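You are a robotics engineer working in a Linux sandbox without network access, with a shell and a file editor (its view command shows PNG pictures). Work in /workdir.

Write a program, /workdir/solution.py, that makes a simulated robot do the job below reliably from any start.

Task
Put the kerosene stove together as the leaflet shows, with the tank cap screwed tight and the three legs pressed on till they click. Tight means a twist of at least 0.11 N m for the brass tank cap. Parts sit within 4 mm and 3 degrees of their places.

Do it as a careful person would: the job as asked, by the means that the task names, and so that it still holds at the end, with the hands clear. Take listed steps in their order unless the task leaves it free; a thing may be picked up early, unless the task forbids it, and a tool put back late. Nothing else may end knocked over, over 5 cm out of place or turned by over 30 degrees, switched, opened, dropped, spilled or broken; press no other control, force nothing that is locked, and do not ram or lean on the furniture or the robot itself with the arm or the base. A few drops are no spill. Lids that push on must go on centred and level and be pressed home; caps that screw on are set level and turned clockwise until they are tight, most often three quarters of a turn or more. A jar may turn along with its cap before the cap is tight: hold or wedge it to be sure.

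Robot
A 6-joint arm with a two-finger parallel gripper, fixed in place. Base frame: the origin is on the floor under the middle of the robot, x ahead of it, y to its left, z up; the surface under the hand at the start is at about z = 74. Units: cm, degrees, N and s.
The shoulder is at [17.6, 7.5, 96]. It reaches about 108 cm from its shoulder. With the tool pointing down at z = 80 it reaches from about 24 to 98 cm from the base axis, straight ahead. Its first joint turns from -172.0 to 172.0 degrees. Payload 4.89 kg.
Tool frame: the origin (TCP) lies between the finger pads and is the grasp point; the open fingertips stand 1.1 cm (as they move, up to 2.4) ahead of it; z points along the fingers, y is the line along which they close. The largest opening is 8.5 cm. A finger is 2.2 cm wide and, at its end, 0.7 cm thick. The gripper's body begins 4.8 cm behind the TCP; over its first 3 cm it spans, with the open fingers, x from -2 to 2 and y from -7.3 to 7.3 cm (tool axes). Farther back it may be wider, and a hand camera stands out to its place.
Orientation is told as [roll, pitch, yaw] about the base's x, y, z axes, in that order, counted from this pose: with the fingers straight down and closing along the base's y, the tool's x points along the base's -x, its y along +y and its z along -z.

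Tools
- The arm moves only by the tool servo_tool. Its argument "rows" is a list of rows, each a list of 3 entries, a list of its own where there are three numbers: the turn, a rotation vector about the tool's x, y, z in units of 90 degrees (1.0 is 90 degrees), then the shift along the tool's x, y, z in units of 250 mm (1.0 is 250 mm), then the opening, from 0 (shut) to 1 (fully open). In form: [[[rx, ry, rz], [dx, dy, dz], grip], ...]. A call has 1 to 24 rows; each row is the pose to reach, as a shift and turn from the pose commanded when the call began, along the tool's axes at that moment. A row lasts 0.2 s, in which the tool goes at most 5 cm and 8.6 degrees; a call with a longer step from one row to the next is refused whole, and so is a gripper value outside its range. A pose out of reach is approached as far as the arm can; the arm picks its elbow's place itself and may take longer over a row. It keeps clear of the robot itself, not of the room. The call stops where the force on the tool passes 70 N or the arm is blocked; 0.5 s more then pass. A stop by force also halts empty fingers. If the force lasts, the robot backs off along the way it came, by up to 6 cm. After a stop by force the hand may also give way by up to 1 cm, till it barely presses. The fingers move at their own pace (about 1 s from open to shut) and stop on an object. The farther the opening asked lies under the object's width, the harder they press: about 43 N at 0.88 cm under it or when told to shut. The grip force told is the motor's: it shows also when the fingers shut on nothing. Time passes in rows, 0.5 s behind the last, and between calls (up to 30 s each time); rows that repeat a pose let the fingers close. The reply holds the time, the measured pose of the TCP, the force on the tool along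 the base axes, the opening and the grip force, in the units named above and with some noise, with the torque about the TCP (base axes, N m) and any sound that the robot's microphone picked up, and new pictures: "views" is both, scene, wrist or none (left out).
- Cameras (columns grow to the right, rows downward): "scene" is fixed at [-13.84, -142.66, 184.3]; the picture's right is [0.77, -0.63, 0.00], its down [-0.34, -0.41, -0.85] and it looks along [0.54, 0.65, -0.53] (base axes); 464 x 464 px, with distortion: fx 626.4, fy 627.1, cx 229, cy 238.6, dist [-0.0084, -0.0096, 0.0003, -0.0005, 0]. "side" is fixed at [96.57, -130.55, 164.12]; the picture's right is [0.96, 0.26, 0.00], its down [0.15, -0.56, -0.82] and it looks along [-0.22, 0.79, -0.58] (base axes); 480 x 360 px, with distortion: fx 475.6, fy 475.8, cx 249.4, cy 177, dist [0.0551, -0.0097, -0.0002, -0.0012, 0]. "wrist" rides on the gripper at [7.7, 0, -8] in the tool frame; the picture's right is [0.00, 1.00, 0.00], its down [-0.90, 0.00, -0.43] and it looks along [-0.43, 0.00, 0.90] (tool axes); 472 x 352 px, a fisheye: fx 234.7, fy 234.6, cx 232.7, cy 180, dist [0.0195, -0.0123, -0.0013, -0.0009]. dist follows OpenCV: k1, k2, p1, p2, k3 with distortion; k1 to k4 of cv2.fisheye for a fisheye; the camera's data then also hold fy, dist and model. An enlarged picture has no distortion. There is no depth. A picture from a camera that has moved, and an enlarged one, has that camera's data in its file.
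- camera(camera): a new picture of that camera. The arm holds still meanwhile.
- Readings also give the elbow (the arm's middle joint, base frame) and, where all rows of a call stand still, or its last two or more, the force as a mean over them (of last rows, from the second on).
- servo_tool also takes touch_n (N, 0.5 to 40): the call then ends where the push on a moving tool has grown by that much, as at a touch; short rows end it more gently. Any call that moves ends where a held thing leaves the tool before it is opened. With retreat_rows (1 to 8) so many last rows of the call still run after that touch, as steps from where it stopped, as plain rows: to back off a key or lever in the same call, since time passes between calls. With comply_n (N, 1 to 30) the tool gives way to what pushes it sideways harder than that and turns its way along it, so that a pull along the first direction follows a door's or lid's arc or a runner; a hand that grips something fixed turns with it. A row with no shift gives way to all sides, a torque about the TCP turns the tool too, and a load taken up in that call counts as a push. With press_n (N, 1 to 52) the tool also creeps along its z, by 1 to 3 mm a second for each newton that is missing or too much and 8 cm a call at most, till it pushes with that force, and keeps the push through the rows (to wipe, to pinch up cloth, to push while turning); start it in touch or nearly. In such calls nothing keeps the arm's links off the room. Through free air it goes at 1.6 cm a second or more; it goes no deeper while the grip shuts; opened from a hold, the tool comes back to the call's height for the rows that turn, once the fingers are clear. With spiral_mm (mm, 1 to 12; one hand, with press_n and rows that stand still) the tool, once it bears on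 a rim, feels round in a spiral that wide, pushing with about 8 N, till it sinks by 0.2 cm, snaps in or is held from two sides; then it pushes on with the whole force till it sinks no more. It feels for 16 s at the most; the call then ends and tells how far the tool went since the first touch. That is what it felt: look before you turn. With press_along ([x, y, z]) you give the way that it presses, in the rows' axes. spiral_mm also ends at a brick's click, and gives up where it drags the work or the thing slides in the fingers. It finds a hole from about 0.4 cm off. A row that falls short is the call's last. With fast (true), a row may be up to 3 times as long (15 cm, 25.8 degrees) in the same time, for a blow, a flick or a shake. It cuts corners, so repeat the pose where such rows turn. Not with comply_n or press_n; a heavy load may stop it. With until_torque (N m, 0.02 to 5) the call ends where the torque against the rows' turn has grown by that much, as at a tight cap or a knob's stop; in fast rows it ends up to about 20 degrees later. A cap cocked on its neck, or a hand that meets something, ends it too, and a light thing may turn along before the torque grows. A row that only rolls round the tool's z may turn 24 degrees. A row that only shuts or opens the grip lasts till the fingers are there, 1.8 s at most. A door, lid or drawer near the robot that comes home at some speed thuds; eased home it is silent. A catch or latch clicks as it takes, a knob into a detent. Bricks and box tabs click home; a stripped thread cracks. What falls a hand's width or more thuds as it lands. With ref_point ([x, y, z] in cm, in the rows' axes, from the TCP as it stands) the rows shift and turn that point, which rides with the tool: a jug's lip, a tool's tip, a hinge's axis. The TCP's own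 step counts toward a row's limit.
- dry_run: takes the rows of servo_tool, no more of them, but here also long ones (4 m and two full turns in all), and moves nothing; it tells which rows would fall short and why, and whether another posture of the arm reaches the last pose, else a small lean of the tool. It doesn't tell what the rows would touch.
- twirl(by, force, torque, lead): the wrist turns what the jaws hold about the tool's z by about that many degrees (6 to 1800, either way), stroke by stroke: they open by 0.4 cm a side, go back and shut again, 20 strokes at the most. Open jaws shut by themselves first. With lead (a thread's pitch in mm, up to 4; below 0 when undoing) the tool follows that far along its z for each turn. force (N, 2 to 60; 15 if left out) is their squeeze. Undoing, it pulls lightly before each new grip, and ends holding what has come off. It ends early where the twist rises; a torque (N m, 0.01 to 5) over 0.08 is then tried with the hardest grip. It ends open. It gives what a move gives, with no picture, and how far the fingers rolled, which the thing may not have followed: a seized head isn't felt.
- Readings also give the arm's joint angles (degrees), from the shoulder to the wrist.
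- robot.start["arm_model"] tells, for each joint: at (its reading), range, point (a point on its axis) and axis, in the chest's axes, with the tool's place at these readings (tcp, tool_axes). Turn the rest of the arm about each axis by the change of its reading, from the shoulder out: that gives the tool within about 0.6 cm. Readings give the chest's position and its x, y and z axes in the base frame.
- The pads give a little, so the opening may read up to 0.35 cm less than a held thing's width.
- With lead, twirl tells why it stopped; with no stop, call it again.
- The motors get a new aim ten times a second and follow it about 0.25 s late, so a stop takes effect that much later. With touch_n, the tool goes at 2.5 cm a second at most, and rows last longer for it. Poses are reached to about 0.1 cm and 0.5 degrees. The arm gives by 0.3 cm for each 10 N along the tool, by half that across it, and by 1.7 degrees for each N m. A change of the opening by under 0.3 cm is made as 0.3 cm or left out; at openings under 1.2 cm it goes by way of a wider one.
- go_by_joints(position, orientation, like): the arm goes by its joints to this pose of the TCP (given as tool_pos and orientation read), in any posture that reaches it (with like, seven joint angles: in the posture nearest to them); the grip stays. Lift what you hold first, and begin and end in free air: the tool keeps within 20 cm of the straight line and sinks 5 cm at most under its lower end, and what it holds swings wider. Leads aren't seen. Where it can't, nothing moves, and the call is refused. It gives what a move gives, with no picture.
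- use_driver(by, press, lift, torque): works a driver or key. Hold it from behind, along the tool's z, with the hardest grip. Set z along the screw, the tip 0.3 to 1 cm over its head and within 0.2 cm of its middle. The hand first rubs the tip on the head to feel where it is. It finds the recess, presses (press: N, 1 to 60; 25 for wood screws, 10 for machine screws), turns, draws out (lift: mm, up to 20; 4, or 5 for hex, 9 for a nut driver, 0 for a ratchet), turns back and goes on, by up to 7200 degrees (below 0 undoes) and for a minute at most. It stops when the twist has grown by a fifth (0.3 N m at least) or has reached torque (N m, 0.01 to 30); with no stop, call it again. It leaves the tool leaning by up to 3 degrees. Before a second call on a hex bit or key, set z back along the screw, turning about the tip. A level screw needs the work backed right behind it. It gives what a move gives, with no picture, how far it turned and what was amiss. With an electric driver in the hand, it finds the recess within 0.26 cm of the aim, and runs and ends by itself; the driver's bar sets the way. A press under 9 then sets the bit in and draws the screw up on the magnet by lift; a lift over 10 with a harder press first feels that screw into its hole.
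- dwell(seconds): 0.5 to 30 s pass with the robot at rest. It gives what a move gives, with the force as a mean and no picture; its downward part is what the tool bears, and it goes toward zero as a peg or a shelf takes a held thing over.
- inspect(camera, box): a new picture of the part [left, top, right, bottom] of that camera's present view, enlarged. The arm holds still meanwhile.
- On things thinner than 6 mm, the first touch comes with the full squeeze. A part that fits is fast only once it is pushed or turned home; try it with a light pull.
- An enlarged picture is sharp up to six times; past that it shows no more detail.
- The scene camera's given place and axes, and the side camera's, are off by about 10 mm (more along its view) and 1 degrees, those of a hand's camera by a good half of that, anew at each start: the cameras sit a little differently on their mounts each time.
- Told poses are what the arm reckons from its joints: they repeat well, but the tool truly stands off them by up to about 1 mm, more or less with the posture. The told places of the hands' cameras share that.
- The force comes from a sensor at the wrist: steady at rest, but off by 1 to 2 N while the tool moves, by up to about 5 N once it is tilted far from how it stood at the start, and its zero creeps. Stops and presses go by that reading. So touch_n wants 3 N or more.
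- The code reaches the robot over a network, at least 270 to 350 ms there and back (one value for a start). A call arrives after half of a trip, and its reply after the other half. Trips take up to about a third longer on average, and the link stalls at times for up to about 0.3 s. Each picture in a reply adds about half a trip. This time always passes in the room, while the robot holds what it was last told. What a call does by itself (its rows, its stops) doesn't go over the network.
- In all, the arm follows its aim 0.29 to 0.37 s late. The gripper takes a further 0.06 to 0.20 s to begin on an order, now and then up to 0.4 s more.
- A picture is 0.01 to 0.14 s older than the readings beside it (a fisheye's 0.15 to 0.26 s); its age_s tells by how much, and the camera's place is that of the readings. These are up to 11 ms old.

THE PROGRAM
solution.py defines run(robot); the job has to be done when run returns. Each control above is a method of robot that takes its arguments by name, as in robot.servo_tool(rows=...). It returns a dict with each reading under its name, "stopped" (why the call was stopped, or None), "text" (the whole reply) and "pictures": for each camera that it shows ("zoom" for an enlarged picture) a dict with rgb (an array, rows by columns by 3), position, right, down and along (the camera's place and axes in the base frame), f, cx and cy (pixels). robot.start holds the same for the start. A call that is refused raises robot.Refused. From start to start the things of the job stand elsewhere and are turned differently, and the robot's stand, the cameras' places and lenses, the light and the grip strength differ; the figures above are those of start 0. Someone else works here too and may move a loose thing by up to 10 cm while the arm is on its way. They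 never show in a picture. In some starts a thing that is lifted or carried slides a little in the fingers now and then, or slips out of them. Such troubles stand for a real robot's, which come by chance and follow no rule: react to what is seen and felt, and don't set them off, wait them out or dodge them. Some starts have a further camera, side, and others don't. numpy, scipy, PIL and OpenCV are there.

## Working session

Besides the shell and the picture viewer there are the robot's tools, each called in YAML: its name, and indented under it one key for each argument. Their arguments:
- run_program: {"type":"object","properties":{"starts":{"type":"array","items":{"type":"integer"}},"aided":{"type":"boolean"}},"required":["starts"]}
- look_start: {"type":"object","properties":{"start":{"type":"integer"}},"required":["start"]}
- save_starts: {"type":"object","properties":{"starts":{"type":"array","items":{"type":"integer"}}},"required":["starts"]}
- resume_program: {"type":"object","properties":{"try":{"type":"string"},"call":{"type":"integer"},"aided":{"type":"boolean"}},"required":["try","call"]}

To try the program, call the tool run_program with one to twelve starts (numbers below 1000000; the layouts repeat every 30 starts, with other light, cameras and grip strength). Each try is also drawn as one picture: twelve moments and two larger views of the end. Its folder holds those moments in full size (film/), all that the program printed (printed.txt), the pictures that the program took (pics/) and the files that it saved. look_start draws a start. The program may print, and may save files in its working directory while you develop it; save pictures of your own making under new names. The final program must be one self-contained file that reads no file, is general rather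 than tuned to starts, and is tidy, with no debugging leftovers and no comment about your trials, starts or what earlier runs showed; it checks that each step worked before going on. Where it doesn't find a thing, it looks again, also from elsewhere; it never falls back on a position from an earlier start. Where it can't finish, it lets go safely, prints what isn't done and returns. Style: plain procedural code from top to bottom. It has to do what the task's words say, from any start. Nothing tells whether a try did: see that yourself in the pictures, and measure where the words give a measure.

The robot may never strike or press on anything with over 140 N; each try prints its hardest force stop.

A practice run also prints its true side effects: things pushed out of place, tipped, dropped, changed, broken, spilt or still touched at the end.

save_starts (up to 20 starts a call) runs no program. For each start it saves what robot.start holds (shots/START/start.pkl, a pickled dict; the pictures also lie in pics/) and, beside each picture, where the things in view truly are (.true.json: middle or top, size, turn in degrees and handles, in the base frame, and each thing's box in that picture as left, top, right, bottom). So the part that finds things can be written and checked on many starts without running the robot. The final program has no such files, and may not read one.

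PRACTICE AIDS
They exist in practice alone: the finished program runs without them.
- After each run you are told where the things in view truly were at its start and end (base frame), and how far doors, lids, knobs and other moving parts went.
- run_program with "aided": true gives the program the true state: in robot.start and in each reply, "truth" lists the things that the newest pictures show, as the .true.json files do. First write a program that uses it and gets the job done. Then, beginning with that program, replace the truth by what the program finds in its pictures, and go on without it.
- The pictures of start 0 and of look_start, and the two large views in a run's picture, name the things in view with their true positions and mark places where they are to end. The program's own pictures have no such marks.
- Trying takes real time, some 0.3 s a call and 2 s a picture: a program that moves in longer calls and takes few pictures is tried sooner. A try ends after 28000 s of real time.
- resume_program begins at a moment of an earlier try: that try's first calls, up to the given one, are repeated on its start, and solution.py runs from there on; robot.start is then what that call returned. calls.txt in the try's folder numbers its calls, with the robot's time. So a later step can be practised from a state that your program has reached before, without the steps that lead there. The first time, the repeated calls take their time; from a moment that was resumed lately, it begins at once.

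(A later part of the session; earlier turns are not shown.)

run_program:
  starts: [6,8,11,12]
  aided: true

```text
start 6: the program ran to its end; ended at 453 s after 158 calls; force stops 2, the hardest at 78 N; side effects: none; picture: runs/045_start6/film.png
truly, at the start (base frame, cm): stove tank middle [65.0, -5.0, 79.1], turned -90.0 degrees; narrow flame sleeve middle [45.3, -38.5, 77.3], turned -148.0 degrees; wide flame sleeve middle [49.6, -55.3, 78.1], turned 26.0 degrees; heat jacket middle [74.1, -56.3, 78.9], turned 65.0 degrees; flame spreader middle [52.8, -24.0, 75.1], turned -73.0 degrees; stove top ring middle [70.0, 26.6, 74.8], turned -79.0 degrees; pan support middle [74.0, -28.5, 75.6], turned -45.0 degrees; brass tank cap middle [67.1, 47.2, 74.7], turned 102.0 degrees; stove leg middle [47.5, 25.7, 82.6], turned -93.0 degrees; stove leg middle [47.2, 19.9, 82.6], turned -93.0 degrees; stove leg middle [46.9, 14.1, 82.6], turned -93.0 degrees
truly, at the end (base frame, cm): stove tank middle [65.6, 35.7, 80.1], turned 162.0 degrees; narrow flame sleeve middle [45.3, -38.5, 77.3], turned -148.0 degrees; wide flame sleeve middle [49.6, -55.3, 78.1], turned 26.0 degrees; heat jacket middle [74.1, -56.3, 78.9], turned 65.0 degrees; flame spreader middle [52.8, -24.0, 75.1], turned -73.0 degrees; stove top ring middle [80.1, 33.5, 74.8], turned -97.0 degrees; pan support middle [74.0, -28.5, 75.6], turned -45.0 degrees; brass tank cap middle [66.9, 46.0, 82.4], turned 162.0 degrees; stove leg middle [46.5, 25.6, 82.6], turned -90.0 degrees; stove leg middle [46.5, 19.8, 82.6], turned -85.0 degrees; stove leg middle [47.4, 13.7, 82.6], turned -91.0 degrees; peg board middle [46.5, 19.8, 75.4], turned -89.0 degrees
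108 INJECT cap over seat 3.5
110 Again: the cap left the fingers.
261 Again: the cap did not run down its thread.
314 Again: the cap does not sit square in the fingers.
324 Again: the arm was stopped on its way.
430 Stopped: the cap is not to be found. Not done: cap, narrow sleeve, spreader, wide sleeve, jacket, leg 1, leg 2, leg 3, top ring, pan support
cpu 92 pics 63 leaflet gap 18.1 283 None

start 8: the program ran to its end; ended at 769 s after 307 calls; force stops 0; side effects: none; picture: runs/045_start8/film.png
truly, at the start (base frame, cm): stove tank middle [70.0, -5.0, 79.1], turned -90.0 degrees; narrow flame sleeve middle [59.2, -26.5, 77.3], turned -87.0 degrees; wide flame sleeve middle [66.4, -50.6, 78.1], turned 68.0 degrees; heat jacket middle [88.4, -52.9, 78.9], turned 144.0 degrees; flame spreader middle [41.4, -21.3, 75.1], turned 81.0 degrees; stove top ring middle [76.1, 25.2, 74.8], turned -87.0 degrees; pan support middle [79.0, -28.5, 75.6], turned -45.0 degrees; brass tank cap middle [37.7, 14.2, 74.7], turned 97.0 degrees; stove leg middle [59.5, 28.3, 82.6], turned -90.0 degrees; stove leg middle [59.5, 22.5, 82.6], turned -90.0 degrees; stove leg middle [59.5, 16.7, 82.6], turned -90.0 degrees
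truly, at the end (base frame, cm): stove tank middle [70.0, -5.0, 79.1], turned -90.0 degrees; narrow flame sleeve middle [69.9, -4.9, 86.7], turned -25.0 degrees; wide flame sleeve middle [66.4, -50.6, 78.1], turned 68.0 degrees; heat jacket middle [88.4, -52.9, 78.9], turned 144.0 degrees; flame spreader middle [70.0, -4.9, 90.5], turned 118.0 degrees; stove top ring middle [76.1, 25.2, 74.8], turned -87.0 degrees; pan support middle [79.0, -28.5, 75.6], turned -45.0 degrees; brass tank cap middle [59.8, -6.8, 81.2], turned 67.0 degrees; stove leg middle [59.5, 28.3, 82.6], turned -90.0 degrees; stove leg middle [59.5, 22.5, 82.6], turned -90.0 degrees; stove leg middle [59.5, 16.7, 82.6], turned -90.0 degrees
102 INJECT cap over seat 3.5
104 Again: the cap left the fingers.
157 Again: the cap does not sit square in the fingers.
334 INJECT narrow sleeve over seat 2.5
336 Again: the narrow sleeve left the fingers.
429 INJECT spreader over seat 3.0
431 Again: the spreader left the fingers.
490 Again: the spreader is no longer where it was seen.
627 Again: out of place: narrow sleeve.
767 Stopped: the narrow sleeve is not to be found. Not done: narrow sleeve, spreader, wide sleeve, jacket, leg 1, leg 2, leg 3, top ring, pan support
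cpu 140 pics 124 leaflet gap 4.6 487 None

start 11: the program ran to its end; ended at 1307 s after 625 calls; force stops 3, the hardest at 121 N; side effects: kompor jacket is still touched; kompor ring is still touched; picture: runs/045_start11/film.png
truly, at the start (base frame, cm): stove tank middle [70.0, -10.0, 79.1], turned -90.0 degrees; narrow flame sleeve middle [49.4, -9.9, 77.3], turned -155.0 degrees; wide flame sleeve middle [53.6, -47.8, 78.1], turned 81.0 degrees; heat jacket middle [74.0, -58.1, 78.9], turned 151.0 degrees; flame spreader middle [49.4, -24.6, 75.1], turned 50.0 degrees; stove top ring middle [73.6, 31.8, 74.8], turned -81.0 degrees; pan support middle [79.0, -33.5, 75.6], turned -45.0 degrees; brass tank cap middle [47.7, 34.5, 74.7], turned 178.0 degrees; stove leg middle [52.0, 17.9, 82.6], turned -119.0 degrees; stove leg middle [49.1, 12.9, 82.6], turned -119.0 degrees; stove leg middle [46.3, 7.8, 82.6], turned -119.0 degrees
truly, at the end (base frame, cm): stove tank middle [75.3, 17.0, 80.3], turned -86.0 degrees; narrow flame sleeve middle [76.0, 18.7, 88.5], turned -96.0 degrees; wide flame sleeve middle [76.4, 20.0, 90.7], turned 172.0 degrees; heat jacket middle [76.1, 19.9, 93.1], turned -116.0 degrees; flame spreader middle [76.4, 20.0, 92.0], turned 109.0 degrees; stove top ring middle [76.0, 19.9, 97.2], turned -88.0 degrees; pan support middle [73.2, -36.4, 75.6], turned -44.0 degrees; brass tank cap middle [65.3, 14.8, 83.0], turned 154.0 degrees; stove leg middle [70.8, 8.0, 88.5], turned -71.0 degrees; stove leg middle [69.6, 26.6, 86.7], turned 137.0 degrees; stove leg middle [86.3, 18.4, 86.8], turned 5.0 degrees; peg board middle [49.1, 12.9, 75.4], turned -119.0 degrees; stove leaflet middle [101.3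, -10.7, 87.3], turned -91.0 degrees
102 INJECT cap over seat 3.5
104 Again: the cap left the fingers.
263 INJECT narrow sleeve over seat 2.5
265 Again: the narrow sleeve left the fingers.
350 INJECT spreader over seat 3.1
352 Again: the spreader left the fingers.
437 INJECT wide sleeve over seat 2.4
439 Again: the wide sleeve left the fingers.
538 INJECT jacket over seat 2.5
540 Again: the jacket left the fingers.
636 INJECT leg 1 over seat 4.5
638 Again: the leg 1 left the fingers.
679 Again: the leg 1 is no longer where it was seen.
732 Again: the leg 1 does not sit square in the fingers.
781 Again: the leg 1 does not sit square in the fingers.
972 Again: the top ring left the fingers.
1018 Again: the top ring left the fingers.
1077 INJECT top ring over seat 3.4
1078 Again: the top ring left the fingers.
1121 Again: the top ring is no longer where it was seen.
1162 Again: the top ring is no longer where it was seen.
1202 Again: the top ring is no longer where it was seen.
1244 Again: the top ring is no longer where it was seen.
1293 Again: the top ring does not sit square in the fingers.
1300 Again: the arm was stopped on its way.
1304 Again: the arm was stopped on its way.
1304 Stopped: the top ring could not be fitted. Not done: top ring, pan support
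1307 The hand could not be taken clear: the arm was stopped on its way.
cpu 143 pics 229 leaflet gap 2.0 730 leg 1

start 12: the program ran to its end; ended at 581 s after 227 calls; force stops 0; side effects: none; picture: runs/045_start12/film.png
truly, at the start (base frame, cm): stove tank middle [65.0, 5.0, 79.1], turned -90.0 degrees; narrow flame sleeve middle [54.2, -28.6, 77.3], turned -91.0 degrees; wide flame sleeve middle [43.0, -31.5, 78.1], turned 174.0 degrees; heat jacket middle [71.8, -43.0, 78.9], turned -106.0 degrees; flame spreader middle [38.4, -2.6, 75.1], turned -41.0 degrees; stove top ring middle [75.0, 36.8, 74.8], turned -71.0 degrees; pan support middle [73.8, -19.4, 75.6], turned -37.0 degrees; brass tank cap middle [36.1, 41.0, 74.7], turned -155.0 degrees; stove leg middle [44.3, 33.8, 82.6], turned -58.0 degrees; stove leg middle [47.4, 28.9, 82.6], turned -58.0 degrees; stove leg middle [50.5, 24.0, 82.6], turned -58.0 degrees; peg board middle [47.4, 28.9, 75.4], turned -58.0 degrees
truly, at the end (base frame, cm): stove tank middle [65.3, 5.1, 79.1], turned -91.0 degrees; narrow flame sleeve middle [65.2, 5.0, 86.7], turned -73.0 degrees; wide flame sleeve middle [43.0, -31.5, 78.1], turned 174.0 degrees; heat jacket middle [71.8, -43.0, 78.9], turned -106.0 degrees; flame spreader middle [65.3, 5.0, 90.5], turned -28.0 degrees; stove top ring middle [75.0, 36.8, 74.8], turned -71.0 degrees; pan support middle [73.8, -19.4, 75.6], turned -37.0 degrees; brass tank cap middle [55.1, 3.5, 81.2], turned 163.0 degrees; stove leg middle [44.3, 33.8, 82.6], turned -58.0 degrees; stove leg middle [47.4, 28.9, 82.6], turned -58.0 degrees; stove leg middle [50.5, 24.0, 82.6], turned -58.0 degrees
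107 INJECT cap over seat 3.5
109 Again: the cap left the fingers.
284 INJECT narrow sleeve over seat 2.5
286 Again: the narrow sleeve left the fingers.
376 INJECT spreader over seat 3.1
378 Again: the spreader left the fingers.
423 Again: out of place: narrow sleeve.
579 Stopped: the narrow sleeve is not to be found. Not done: narrow sleeve, spreader, wide sleeve, jacket, leg 1, leg 2, leg 3, top ring, pan support
cpu 97 pics 92 leaflet gap 9.3 399 None
```

```bash
cd /workdir/runs; awk '$1>105 && $1<330' 045_start6/trace.txt | grep -v "best_match" | cut -c1-215
```

```text
 108.2 ## INJECT cap over seat 3.5
 110.2   move line_up p=[54.67, -6.81, 86.96] o=[-0.2, 0.2, 0.1] F=[0.1, -0.3, 0.1] w=3.51  None
 110.2 ## Again: the cap left the fingers.
 122.7 likely_poses ['cap', '', '', ''] -> [(array([54.72, -6.7 , 81.98]), 10), (array([61.09, -4.83, 83.88]), 114)]
 132.1 examine ['cap'] -> ('cap', array([55.09, -6.67, 80.72]), 13, 0.71, 'err [ 0.14  0.05 -0.15] true tilt 0')
 136.2   fit follow_stove tank+0 v[21] s=0.84 pos=[65.02 -5.01 74.  ] d=[ 0.02 -0.03  0.  ] tilt=0.0 yaw=0.0 err [ 0.02 -0.01  0.  ] true tilt 0 
 139.8   fit follow_stove tank+0 v[22] s=0.82 pos=[65.03 -5.   74.  ] d=[0.01 0.01 0.  ] tilt=0.0 yaw=-0.1 err [ 0.03 -0.    0.  ] true tilt 0 
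 139.8   fit views_of_stove tank+0 v[21, 22] s=0.83 pos=[65.03 -5.01 74.  ] d=[-0.01 -0.01  0.  ] tilt=0.0 yaw=-0.0 err [ 0.03 -0.01  0.  ] true tilt 0 
 139.8 review_stove [] -> None
 139.8 choose_grasp ['cap'] -> (array([0. , 0. , 2.6]), array([ 14.63,   6.41, -11.27,   0.  ]), 5.0, 13)
 147.5   fit confirm cap+0 v[23] s=0.63 pos=[54.91 -6.72 80.72] d=[-0.17 -0.05  0.  ] tilt=13.0 yaw=-63.7 err [-0.03  0.   -0.15] true tilt 0 
 151.1   fit confirm cap+0 v[24] s=0.51 pos=[54.94 -6.7  80.72] d=[0.02 0.01 0.  ] tilt=13.0 yaw=-63.3 err [-0.01  0.01 -0.15] true tilt 0 
 153.9   move set_opening p=[54.46, -6.99, 83.25] o=[3.3, -12.5, 14.4] F=[-0.6, -0.8, 0.0] w=2.92  None
 156.1   fit measure_held cap+0 v[25] s=0.56 pos=[55.13 -6.6  83.51] d=[ 0.22  0.07 -0.18] tilt=12.0 yaw=-63.4 err [ 0.3   0.12 -0.35] true tilt 1 
 156.1   fit measure_held cap+0 v[25] s=0.61 pos=[54.98 -6.64 83.6 ] d=[ 0.07  0.03 -0.09] tilt=6.9 yaw=-63.3 err [ 0.2   0.11 -0.26] true tilt 1 
 158.8   carry [54. -7. 90.] [54. -7. 90.] [54. -7. 90.] [54. -7. 90.] [54. -7. 90.] [55. -7. 90.] [55. -7. 90.] [55. -7. 89.] [55. -7. 89.]
 158.8   fit measure_held cap+0 v[26] s=0.54 pos=[54.84 -6.78 86.63] d=[ 0.03  0.01 -0.01] tilt=0.4 yaw=-78.0 err [ 0.24  0.02 -0.42] true tilt 12 
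 158.8   fit measure_held cap+0 v[26] s=0.55 pos=[54.79 -6.79 86.67] d=[-0.02  0.    0.03] tilt=2.6 yaw=-78.0 err [ 0.22  0.02 -0.38] true tilt 12 
 158.8   fit follow_stove tank+0 v[26] s=0.64 pos=[65.   -4.98 74.  ] d=[-0.02  0.03  0.  ] tilt=0.0 yaw=-0.1 err [0.   0.02 0.  ] true tilt 0 
 165.0   fit measure_held cap+0 v[27] s=0.58 pos=[54.73 -6.72 84.36] d=[-0.09  0.03 -0.  ] tilt=1.3 yaw=-78.0 err [ 0.24 -0.01 -0.39] true tilt 12 
 165.0   fit measure_held cap+0 v[27] s=0.60 pos=[54.6  -6.72 84.47] d=[-0.21  0.02  0.11] tilt=5.1 yaw=-77.9 err [ 0.17 -0.01 -0.28] true tilt 12 
 165.0   fit follow_stove tank+0 v[27] s=0.62 pos=[64.97 -4.97 74.  ] d=[-0.04  0.    0.  ] tilt=0.0 yaw=-0.1 err [-0.03  0.03  0.  ] true tilt 0 
 165.0   fit measure_held cap+0 v[27, 28] s=0.52 pos=[54.75 -6.75 84.36] d=[ 0.02 -0.03 -0.  ] tilt=2.4 yaw=-78.0 err [ 0.28 -0.04 -0.39] true tilt 12 
 165.0   fit line_up tank+0 v[28] s=0.46 pos=[65.01 -4.95 74.  ] d=[0.05 0.02 0.  ] tilt=0.0 yaw=-0.1 err [0.01 0.05 0.  ] true tilt 0 
 173.3   move lower_till_touch p=[54.48, -6.84, 84.2] o=[1.2, -3.7, -0.2] F=[0.3, -0.3, -0.3] w=2.92  stopped in row 10: the force on the tool changed by as much 
 173.3   fit measure_held cap+0 v[29] s=0.59 pos=[54.75 -6.73 81.46] d=[-0.03  0.04  0.07] tilt=0.4 yaw=-78.2 err [ 0.16  0.06 -0.29] true tilt 9 
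 173.3   fit measure_held cap+0 v[29] s=0.63 pos=[54.63 -6.72 81.57] d=[-0.15  0.05  0.18] tilt=3.6 yaw=-78.2 err [ 0.08  0.08 -0.18] true tilt 9 
 173.3 gap_over_seat ['cap'] -> 0.6125697373786778
 179.0   move set_on_seat p=[54.71, -6.73, 83.34] o=[1.0, -4.0, -0.2] F=[0.0, -0.9, 0.4] w=2.89  stopped in row 4: it sank and bears again, or is held from t
 179.0   fit measure_held cap+0 v[30] s=0.60 pos=[54.9  -6.62 80.71] d=[-0.1   0.01  0.1 ] tilt=0.3 yaw=-78.2 err [ 0.1   0.08 -0.24] true tilt 5 
 179.0   fit measure_held cap+0 v[30] s=0.60 pos=[54.86 -6.62 80.74] d=[-0.14  0.02  0.14] tilt=1.4 yaw=-78.2 err [ 0.07  0.08 -0.21] true tilt 5 
 179.0 gap_over_seat ['cap'] -> -0.14254269874182057
 182.4   move screw_tight p=[54.74, -6.72, 83.29] o=[1.2, -4.0, -120.2] F=[-1.2, 0.7, 3.0] w=2.89  None
 182.4   twirl 400 400.0 None None
 213.9   twirl 400 190.0 the grip shut on nothing None
 254.5   twirl -739.9930152015085 0.0 the jaws are shut, and hold nothing None
 259.2   move set_opening p=[55.33, -6.34, 83.0] o=[-4.5, 0.1, 9.4] F=[-0.2, -0.8, -0.1] w=4.96  None
 260.8   fit screw_tight tank+0 v[31] s=0.15 pos=[65.98 -4.9  74.  ] d=[ 0.43 -0.34  0.  ] tilt=0.0 yaw=-1.2 err [ 2.88 -0.    0.  ] true tilt 0 
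 260.8 ## Again: the cap did not run down its thread.
 273.4 likely_poses ['cap', '', '', ''] -> [(array([53.07, -7.04, 80.95]), 5), (array([59.71, -4.91, 82.2 ]), 114)]
 283.0 examine ['cap'] -> ('cap', array([53.18, -6.93, 80.55]), 12, 0.68, 'err [ 0.12  0.03 -0.02] true tilt 0')
 287.5   fit follow_stove tank+0 v[37] s=0.13 pos=[66.41 -4.89 74.  ] d=[0.43 0.01 0.  ] tilt=0.0 yaw=-1.7 err [3.31 0.01 0.  ] true tilt 0 
 287.5   fit follow_stove tank+0 v[37] s=0.14 pos=[66.95 -5.27 74.  ] d=[ 0.54 -0.38  0.  ] tilt=0.0 yaw=-0.5 err [ 3.85 -0.37  0.  ] true tilt 0 
 290.7   fit follow_stove tank+0 v[38] s=0.66 pos=[63.08 -4.87 74.  ] d=[-0.02  0.05  0.  ] tilt=0.0 yaw=-0.5 err [-0.02  0.03  0.  ] true tilt 0 
 290.7   fit follow_stove tank+0 v[38] s=0.79 pos=[63.07 -4.86 74.  ] d=[-0.01  0.01  0.  ] tilt=0.0 yaw=1.9 err [-0.03  0.04  0.  ] true tilt 0 
 297.3   fit follow_stove tank+0 v[40] s=0.83 pos=[63.07 -4.87 74.  ] d=[ 0. -0.  0.] tilt=0.0 yaw=1.9 err [-0.03  0.03  0.  ] true tilt 0 
 297.3   fit views_of_stove tank+0 v[39, 40] s=0.82 pos=[63.07 -4.87 74.  ] d=[-0.  0.  0.] tilt=0.0 yaw=1.9 err [-0.03  0.03  0.  ] true tilt 0 
 297.3 review_stove [] -> None
 297.3 choose_grasp ['cap'] -> (array([0. , 0. , 2.6]), array([ -0.9 ,   3.01, -12.  ,   0.  ]), 5.0, 12)
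 305.3   fit confirm cap+0 v[41] s=0.58 pos=[52.97 -6.97 80.55] d=[-0.21 -0.03  0.  ] tilt=12.4 yaw=-89.3 err [-0.08 -0.   -0.02] true tilt 0 
 308.8   fit confirm cap+0 v[42] s=0.47 pos=[53.02 -6.97 80.55] d=[ 0.05 -0.    0.  ] tilt=12.4 yaw=-89.2 err [-0.03 -0.01 -0.02] true tilt 0 
 311.5   move set_opening p=[52.44, -7.13, 83.15] o=[3.3, -12.2, -1.2] F=[-0.4, -1.0, 0.4] w=2.92  None
 313.7   fit measure_held cap+0 v[43] s=0.39 pos=[53.56 -6.99 82.9 ] d=[ 0.55  0.02 -0.62] tilt=11.4 yaw=-89.2 err [ 0.51 -0.02 -0.67] true tilt 8 
 313.7   fit measure_held cap+0 v[43] s=0.56 pos=[53.22 -7.   83.12] d=[ 0.21  0.01 -0.4 ] tilt=0.5 yaw=-88.9 err [ 0.32  0.   -0.43] true tilt 8 
 313.7 ## Again: the cap does not sit square in the fingers.
 322.1   move carry p=[62.65, 40.96, 83.83] o=[-1.7, -13.9, 24.7] F=[2.1, 3.4, 4.1] w=2.85  stopped in row 6: the force on the tool passed its limit at 
 322.1   carry [52. -7. 90.] [53.  0. 90.] [53.  7. 88.] [53. 15. 91.] [54. 22. 91.] [54. 29. 88.] [58. 35. 87.] [62. 41. 80.] [66. 47. 79.]
 322.1   move carry p=[62.65, 40.96, 83.83] o=[-1.7, -13.9, 24.7] F=[2.1, 3.4, 4.1] w=2.85  stopped in row 6: the force on the tool passed its limit at 
 324.1 ## Again: the arm was stopped on its way.
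 326.8   carry [63. 41. 87.] [63. 41. 86.] [64. 42. 84.] [64. 43. 82.] [64. 44. 81.] [65. 44. 79.] [65. 45. 79.] [66. 46. 79.] [66. 47. 79.]
 327.9   move lower_till_touch p=[66.62, 46.21, 83.32] o=[-5.2, -13.6, 27.4] F=[-3.1, 0.1, 1.5] w=2.85  stopped in row 1: the force on the tool passed its limit at 
```

```bash
cd /workdir/runs && awk '$1>965' 045_start11/trace.txt | grep -v "best_match\|follow_stove\|views_of\|fit is_in\|likely" | cut -c1-215; echo; awk '$1>376 && $1<430' 045_start12/trace.txt | grep -v "best_match\|follow_stove" | cut -c1-215
```

```text
 968.0   fit confirm top ring+0 v[168] s=0.63 pos=[73.51 31.9  74.  ] d=[-0.01  0.04  0.  ] tilt=0.0 yaw=8.4 err [-0.09  0.1   0.05] true tilt 0 
 970.3   move set_opening p=[69.65, 37.51, 76.88] o=[0.1, 0.0, 34.0] F=[0.8, 0.9, 0.3] w=0.29  None
 972.1   move pick_up p=[69.62, 37.49, 79.41] o=[0.1, 0.0, 33.9] F=[0.2, 0.1, -0.6] w=0.0  stopped in row 5: the held thing left the tool; the commande
 972.1 ## Again: the top ring left the fingers.
 993.2 examine ['top ring'] -> ('top ring', array([73.39, 31.75, 74.  ]), 0, 0.78, 'err [-0.01 -0.05  0.05] true tilt 0')
 993.2 choose_grasp ['top ring'] -> (array([-2.89,  6.21,  2.98]), array([32.21,  0.  , -0.  ,  0.  ]), 1.8, 0)
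1007.1   fit confirm top ring+0 v[174] s=0.68 pos=[73.38 31.8  74.  ] d=[-0.01  0.05  0.  ] tilt=0.0 yaw=7.2 err [-0.02 -0.    0.05] true tilt 0 
1010.7   fit confirm top ring+0 v[175] s=0.62 pos=[73.36 31.81 74.  ] d=[-0.02  0.01  0.  ] tilt=0.0 yaw=7.0 err [-0.04  0.01  0.05] true tilt 0 
1013.0   move set_opening p=[69.68, 37.6, 76.98] o=[-0.1, 0.1, 32.3] F=[0.4, 1.1, 0.3] w=0.32  None
1015.1   fit measure_held top ring+0 v[176] s=0.61 pos=[73.2  31.77 76.8 ] d=[-0.1  -0.05 -0.16] tilt=1.0 yaw=5.5 err [ 0.01  0.05 -0.05] true tilt 1 
1015.1   fit measure_held top ring+0 v[176] s=0.61 pos=[73.2  31.77 76.8 ] d=[-0.1  -0.05 -0.16] tilt=1.0 yaw=5.5 err [ 0.01  0.05 -0.05] true tilt 1 
1015.1   fit measure_held top ring+0 v[176] s=0.61 pos=[73.2  31.76 76.8 ] d=[-0. -0. -0.] tilt=1.0 yaw=5.5 err [ 0.01  0.05 -0.05] true tilt 1 
1015.1   fit follow_held top ring+0 v[176] s=0.61 pos=[73.2  31.76 76.8 ] d=[0. 0. 0.] tilt=1.0 yaw=5.5 err [ 0.01  0.05 -0.05] true tilt 1 
1018.4   carry [70. 38. 80.] [73. 33. 80.] [73. 28. 80.] [72. 23. 90.] [71. 17. 99.] [70. 12. 99.] [69.  7. 99.] [68.  1. 99.] [67. -4. 99.]
1018.4   move carry p=[72.55, 26.83, 81.78] o=[-0.1, 0.1, 30.6] F=[0.1, 0.8, -0.8] w=0.0  stopped in row 6: the held thing left the tool; the commande
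1018.4 ## Again: the top ring left the fingers.
1039.5 examine ['top ring'] -> ('top ring', array([76.39, 26.52, 74.  ]), 0, 0.78, 'err [-0.11  0.02  0.05] true tilt 0')
1050.7 is_in_place ['jacket', ''] -> True
1050.7 is_in_place ['wide sleeve', ''] -> True
1050.7 is_in_place ['spreader', ''] -> True
1050.7 review_stove [] -> None
1050.7 choose_grasp ['top ring'] -> (array([-2.89,  6.21,  2.98]), array([30.32, -0.  , -0.  ,  0.  ]), 1.8, 0)
1062.6   fit confirm top ring+0 v[184] s=0.68 pos=[76.4  26.55 74.  ] d=[0.01 0.03 0.  ] tilt=0.0 yaw=5.4 err [-0.1   0.05  0.05] true tilt 0 
1066.0   fit confirm top ring+0 v[185] s=0.64 pos=[76.38 26.56 74.  ] d=[-0.02  0.01  0.  ] tilt=0.0 yaw=4.8 err [-0.12  0.06  0.05] true tilt 0 
1068.5   move set_opening p=[72.92, 32.51, 76.95] o=[0.0, 0.0, 30.5] F=[0.3, 0.0, 0.2] w=0.32  None
1070.5   fit measure_held top ring+0 v[186] s=0.60 pos=[76.26 26.57 76.85] d=[-0.09 -0.02 -0.13] tilt=1.1 yaw=4.0 err [-0.04  0.05 -0.  ] true tilt 1 
1070.5   fit measure_held top ring+0 v[186] s=0.60 pos=[76.26 26.57 76.85] d=[-0.09 -0.02 -0.13] tilt=1.1 yaw=4.0 err [-0.04  0.05 -0.  ] true tilt 1 
1070.5   fit measure_held top ring+0 v[186] s=0.60 pos=[76.26 26.57 76.85] d=[-0.  0.  0.] tilt=1.1 yaw=4.0 err [-0.04  0.05 -0.  ] true tilt 1 
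1070.5   fit follow_held top ring+0 v[186] s=0.60 pos=[76.26 26.57 76.85] d=[0. 0. 0.] tilt=1.1 yaw=4.0 err [-0.04  0.05 -0.  ] true tilt 1 
1076.8   carry [73. 32. 80.] [73. 28. 80.] [72. 24. 89.] [71. 19. 98.] [70. 14. 99.] [69. 10. 99.] [69.  5. 99.] [68.  1. 99.] [67. -4. 99.]
1076.8 ## INJECT top ring over seat 3.4
1078.5   move line_up p=[67.01, -3.78, 98.6] o=[-0.8, 0.0, 25.8] F=[0.5, 1.0, -0.2] w=0.99  None
1078.5 ## Again: the top ring left the fingers.
1099.6 examine ['top ring'] -> ('top ring', array([ 69.98, -10.07,  92.13]), 0, 0.78, 'err [-0.02  0.03 -0.12] true tilt 0')
1108.7 is_in_place ['jacket', ''] -> True
1108.7 is_in_place ['wide sleeve', ''] -> True
1108.7 is_in_place ['spreader', ''] -> True
1108.7 review_stove [] -> None
1108.7 choose_grasp ['top ring'] -> (array([-3.18,  6.14,  3.08]), array([-25.88, -13.12, -26.91,   0.  ]), 1.4, 0)
1115.5   fit confirm top ring+0 v[194] s=0.65 pos=[ 69.98 -10.07  92.13] d=[0.01 0.   0.  ] tilt=0.1 yaw=119.7 err [-0.02  0.03 -0.12] true tilt 0 
1119.1   move pick_up p=[65.97, -15.7, 95.86] o=[-0.2, -30.2, -25.3] F=[-0.9, -0.2, 1.6] w=1.36  stopped in row 11: the force on the tool changed by as much 
1120.8 ## Again: the top ring is no longer where it was seen.
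1140.9 examine ['top ring'] -> ('top ring', array([ 69.95, -10.07,  92.14]), 0, 0.78, 'err [-0.05  0.03 -0.11] true tilt 0')
1150.0 is_in_place ['jacket', ''] -> True
1150.0 is_in_place ['wide sleeve', ''] -> True
1150.0 is_in_place ['spreader', ''] -> True
1150.0 review_stove [] -> None
1150.0 choose_grasp ['top ring'] -> (array([-4.68,  5.09,  3.08]), array([-26.29,  13.34,  26.75,  -0.  ]), 1.4, 0)
1156.5   fit confirm top ring+0 v[202] s=0.81 pos=[ 69.95 -10.08  92.14] d=[ 0.01 -0.01  0.  ] tilt=0.2 yaw=118.6 err [-0.05  0.02 -0.11] true tilt 0 
1160.1   move pick_up p=[68.07, -16.77, 95.82] o=[0.3, 30.0, -26.1] F=[2.0, 0.9, -0.8] w=1.39  stopped in row 11: the force on the tool changed by as much 
1161.8 ## Again: the top ring is no longer where it was seen.
1182.1 examine ['top ring'] -> ('top ring', array([ 69.96, -10.06,  92.15]), 0, 0.77, 'err [-0.04  0.04 -0.1 ] true tilt 0')
1191.4 is_in_place ['jacket', ''] -> True
1191.4 is_in_place ['wide sleeve', ''] -> True
1191.4 is_in_place ['spreader', ''] -> True
1191.4 review_stove [] -> None
1191.4 choose_grasp ['top ring'] -> (array([-4.68, -5.09,  3.08]), array([ 23.65, -11.91,  27.28,   0.  ]), 1.4, 0)
1196.4   fit confirm top ring+0 v[210] s=0.72 pos=[ 69.94 -10.05  92.15] d=[-0.02  0.02  0.  ] tilt=0.2 yaw=-121.0 err [-0.06  0.05 -0.1 ] true tilt 0 
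1200.0   move pick_up p=[68.33, -3.35, 95.85] o=[-0.2, 29.8, 23.5] F=[1.2, 0.2, -0.1] w=1.39  stopped in row 11: the force on the tool changed by as much 
1201.7 ## Again: the top ring is no longer where it was seen.
1222.5 examine ['top ring'] -> ('top ring', array([ 69.94, -10.09,  92.15]), 0, 0.78, 'err [-0.06  0.01 -0.1 ] true tilt 0')
1231.8 is_in_place ['jacket', ''] -> True
1231.8 is_in_place ['wide sleeve', ''] -> True
1231.8 is_in_place ['spreader', ''] -> True
1231.8 review_stove [] -> None
1231.8 choose_grasp ['top ring'] -> (array([-1.72, -6.75,  2.94]), array([-26.19,  19.9 ,  40.31,  -0.  ]), 1.4, 0)
1238.8   fit confirm top ring+0 v[218] s=0.79 pos=[ 69.96 -10.05  92.15] d=[0.02 0.04 0.  ] tilt=0.1 yaw=-1.7 err [-0.04  0.05 -0.1 ] true tilt 0 
1242.5   move pick_up p=[68.38, -17.01, 95.68] o=[0.0, 45.2, -26.7] F=[2.3, 1.6, -1.7] w=1.36  stopped in row 11: the force on the tool changed by as much 
1244.1 ## Again: the top ring is no longer where it was seen.
1265.1 examine ['top ring'] -> ('top ring', array([ 69.97, -10.08,  92.14]), 0, 0.76, 'err [-0.03  0.02 -0.11] true tilt 0')
1274.2 is_in_place ['jacket', ''] -> True
1274.2 is_in_place ['wide sleeve', ''] -> True
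1274.2 is_in_place ['spreader', ''] -> True
1274.2 review_stove [] -> None
1274.2 choose_grasp ['top ring'] -> (array([-4.68,  5.09,  3.08]), array([-26.27,  13.4 ,  26.87,  -0.  ]), 1.4, 0)
1280.8   fit confirm top ring+0 v[226] s=0.81 pos=[ 69.95 -10.08  92.14] d=[-0.02  0.    0.  ] tilt=0.1 yaw=118.8 err [-0.05  0.02 -0.11] true tilt 0 
1284.3   fit confirm top ring+0 v[227] s=0.79 pos=[ 69.99 -10.04  92.14] d=[0.04 0.04 0.  ] tilt=0.1 yaw=118.6 err [-0.01  0.05 -0.11] true tilt 0 
1290.9   move set_opening p=[67.8, -16.59, 95.25] o=[0.4, 30.4, -25.9] F=[3.0, 2.3, -0.8] w=0.64  None
1293.0   fit measure_held top ring+0 v[228] s=0.72 pos=[ 70.11 -10.23  94.51] d=[ 0.16 -0.18 -0.47] tilt=4.3 yaw=117.4 err [-0.06  0.03 -0.04] true tilt 5 
1293.0   fit measure_held top ring+0 v[228] s=0.72 pos=[ 70.11 -10.23  94.51] d=[ 0.15 -0.18 -0.47] tilt=4.4 yaw=117.4 err [-0.07  0.03 -0.04] true tilt 5 
1293.0 ## Again: the top ring does not sit square in the fingers.
1298.0   carry [ 68. -17. 100.] [ 69. -11. 100.] [ 71.  -6. 100.] [ 72.  -1. 100.] [ 74.   4. 100.] [75.  9. 90.] [74. 15. 81.] [73. 20. 80.] [71. 25. 80.]
1298.0   move carry p=[74.82, 7.18, 96.29] o=[0.4, 30.5, -24.2] F=[-0.8, -3.9, 2.5] w=0.64  stopped in row 15: the force on the tool passed its limit at
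1299.5 ## Again: the arm was stopped on its way.
1302.2   carry [ 75.   7. 100.] [74.  9. 97.] [74. 12. 92.] [74. 14. 87.] [73. 16. 83.] [73. 18. 80.] [72. 21. 80.] [72. 23. 80.] [71. 25. 80.]
1302.2   move carry p=[74.4, 10.67, 94.54] o=[0.8, 30.4, -25.0] F=[0.5, -5.0, 1.3] w=0.75  stopped in row 6: the force on the tool passed its limit at 
1303.7 ## Again: the arm was stopped on its way.
1303.7 ## Stopped: the top ring could not be fitted. Not done: top ring, pan support
1305.8   carry [74. 11. 98.] [74. 12. 95.] [74. 14. 92.] [73. 16. 88.] [73. 18. 84.] [72. 20. 80.] [72. 22. 80.] [72. 23. 80.] [71. 25. 80.]
1305.8   move carry p=[74.01, 13.36, 94.41] o=[1.7, 29.4, -24.1] F=[-1.5, -4.0, 2.7] w=0.75  stopped in row 6: the force on the tool passed its limit at 
1307.3 ## The hand could not be taken clear: the arm was stopped on its way.

 377.7   move line_up p=[65.28, 5.0, 95.91] o=[-0.2, 0.0, -0.3] F=[0.0, -0.8, -0.6] w=1.93  None
 377.7 ## Again: the spreader left the fingers.
 389.7 likely_poses ['spreader', '', '', ''] -> [(array([83.1 ,  5.54, 77.04]), 55), (array([87.21,  5.6 , 85.11]), 40), (array([83.32, 10.64, 77.  ]), 54)]
 398.9 examine ['spreader'] -> ('spreader', array([84.37,  5.45, 76.95]), 72, 0.53, 'err [ 20.11   0.42 -13.2 ] true tilt 0')
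 409.1   fit views_of_stove tank+1 v[59, 60] s=0.69 pos=[65.33  5.17 74.  ] d=[-0.01 -0.    0.  ] tilt=0.0 yaw=-0.8 err [0.03 0.07 0.  ] true tilt 0 
 409.1   fit is_in_place narrow sleeve+0 v[59, 60] s=0.28 pos=[64.06  4.7  85.1 ] d=[-1.18 -0.41  1.7 ] tilt=3.7 yaw=-79.7 err [-1.31 -0.18  1.7 ] true tilt 0 
 409.1   fit is_in_place narrow sleeve+0 v[59, 60] s=0.21 pos=[65.31  5.02 83.4 ] d=[ 0.06 -0.08  0.  ] tilt=0.0 yaw=-79.7 err [ 0.11  0.02 -0.  ] true tilt 0 
 409.1 is_in_place ['narrow sleeve', ''] -> False
 423.3   fit views_of_stove tank+1 v[61, 62] s=0.51 pos=[65.35  5.16 74.  ] d=[0.02 0.   0.  ] tilt=0.0 yaw=-0.8 err [0.05 0.06 0.  ] true tilt 0 
 423.3   fit is_in_place narrow sleeve+0 v[61, 62] s=0.26 pos=[63.96  4.68 84.34] d=[-0.12 -0.01  0.94] tilt=5.1 yaw=-79.7 err [-1.49 -0.17  0.92] true tilt 0 
 423.3   fit is_in_place narrow sleeve+0 v[61, 62] s=0.31 pos=[63.52  4.36 83.4 ] d=[-0.56 -0.33  0.  ] tilt=0.0 yaw=-79.6 err [-1.68 -0.64 -0.  ] true tilt 0 
 423.3 is_in_place ['narrow sleeve', ''] -> False
 423.3 ## Again: out of place: narrow sleeve.
```

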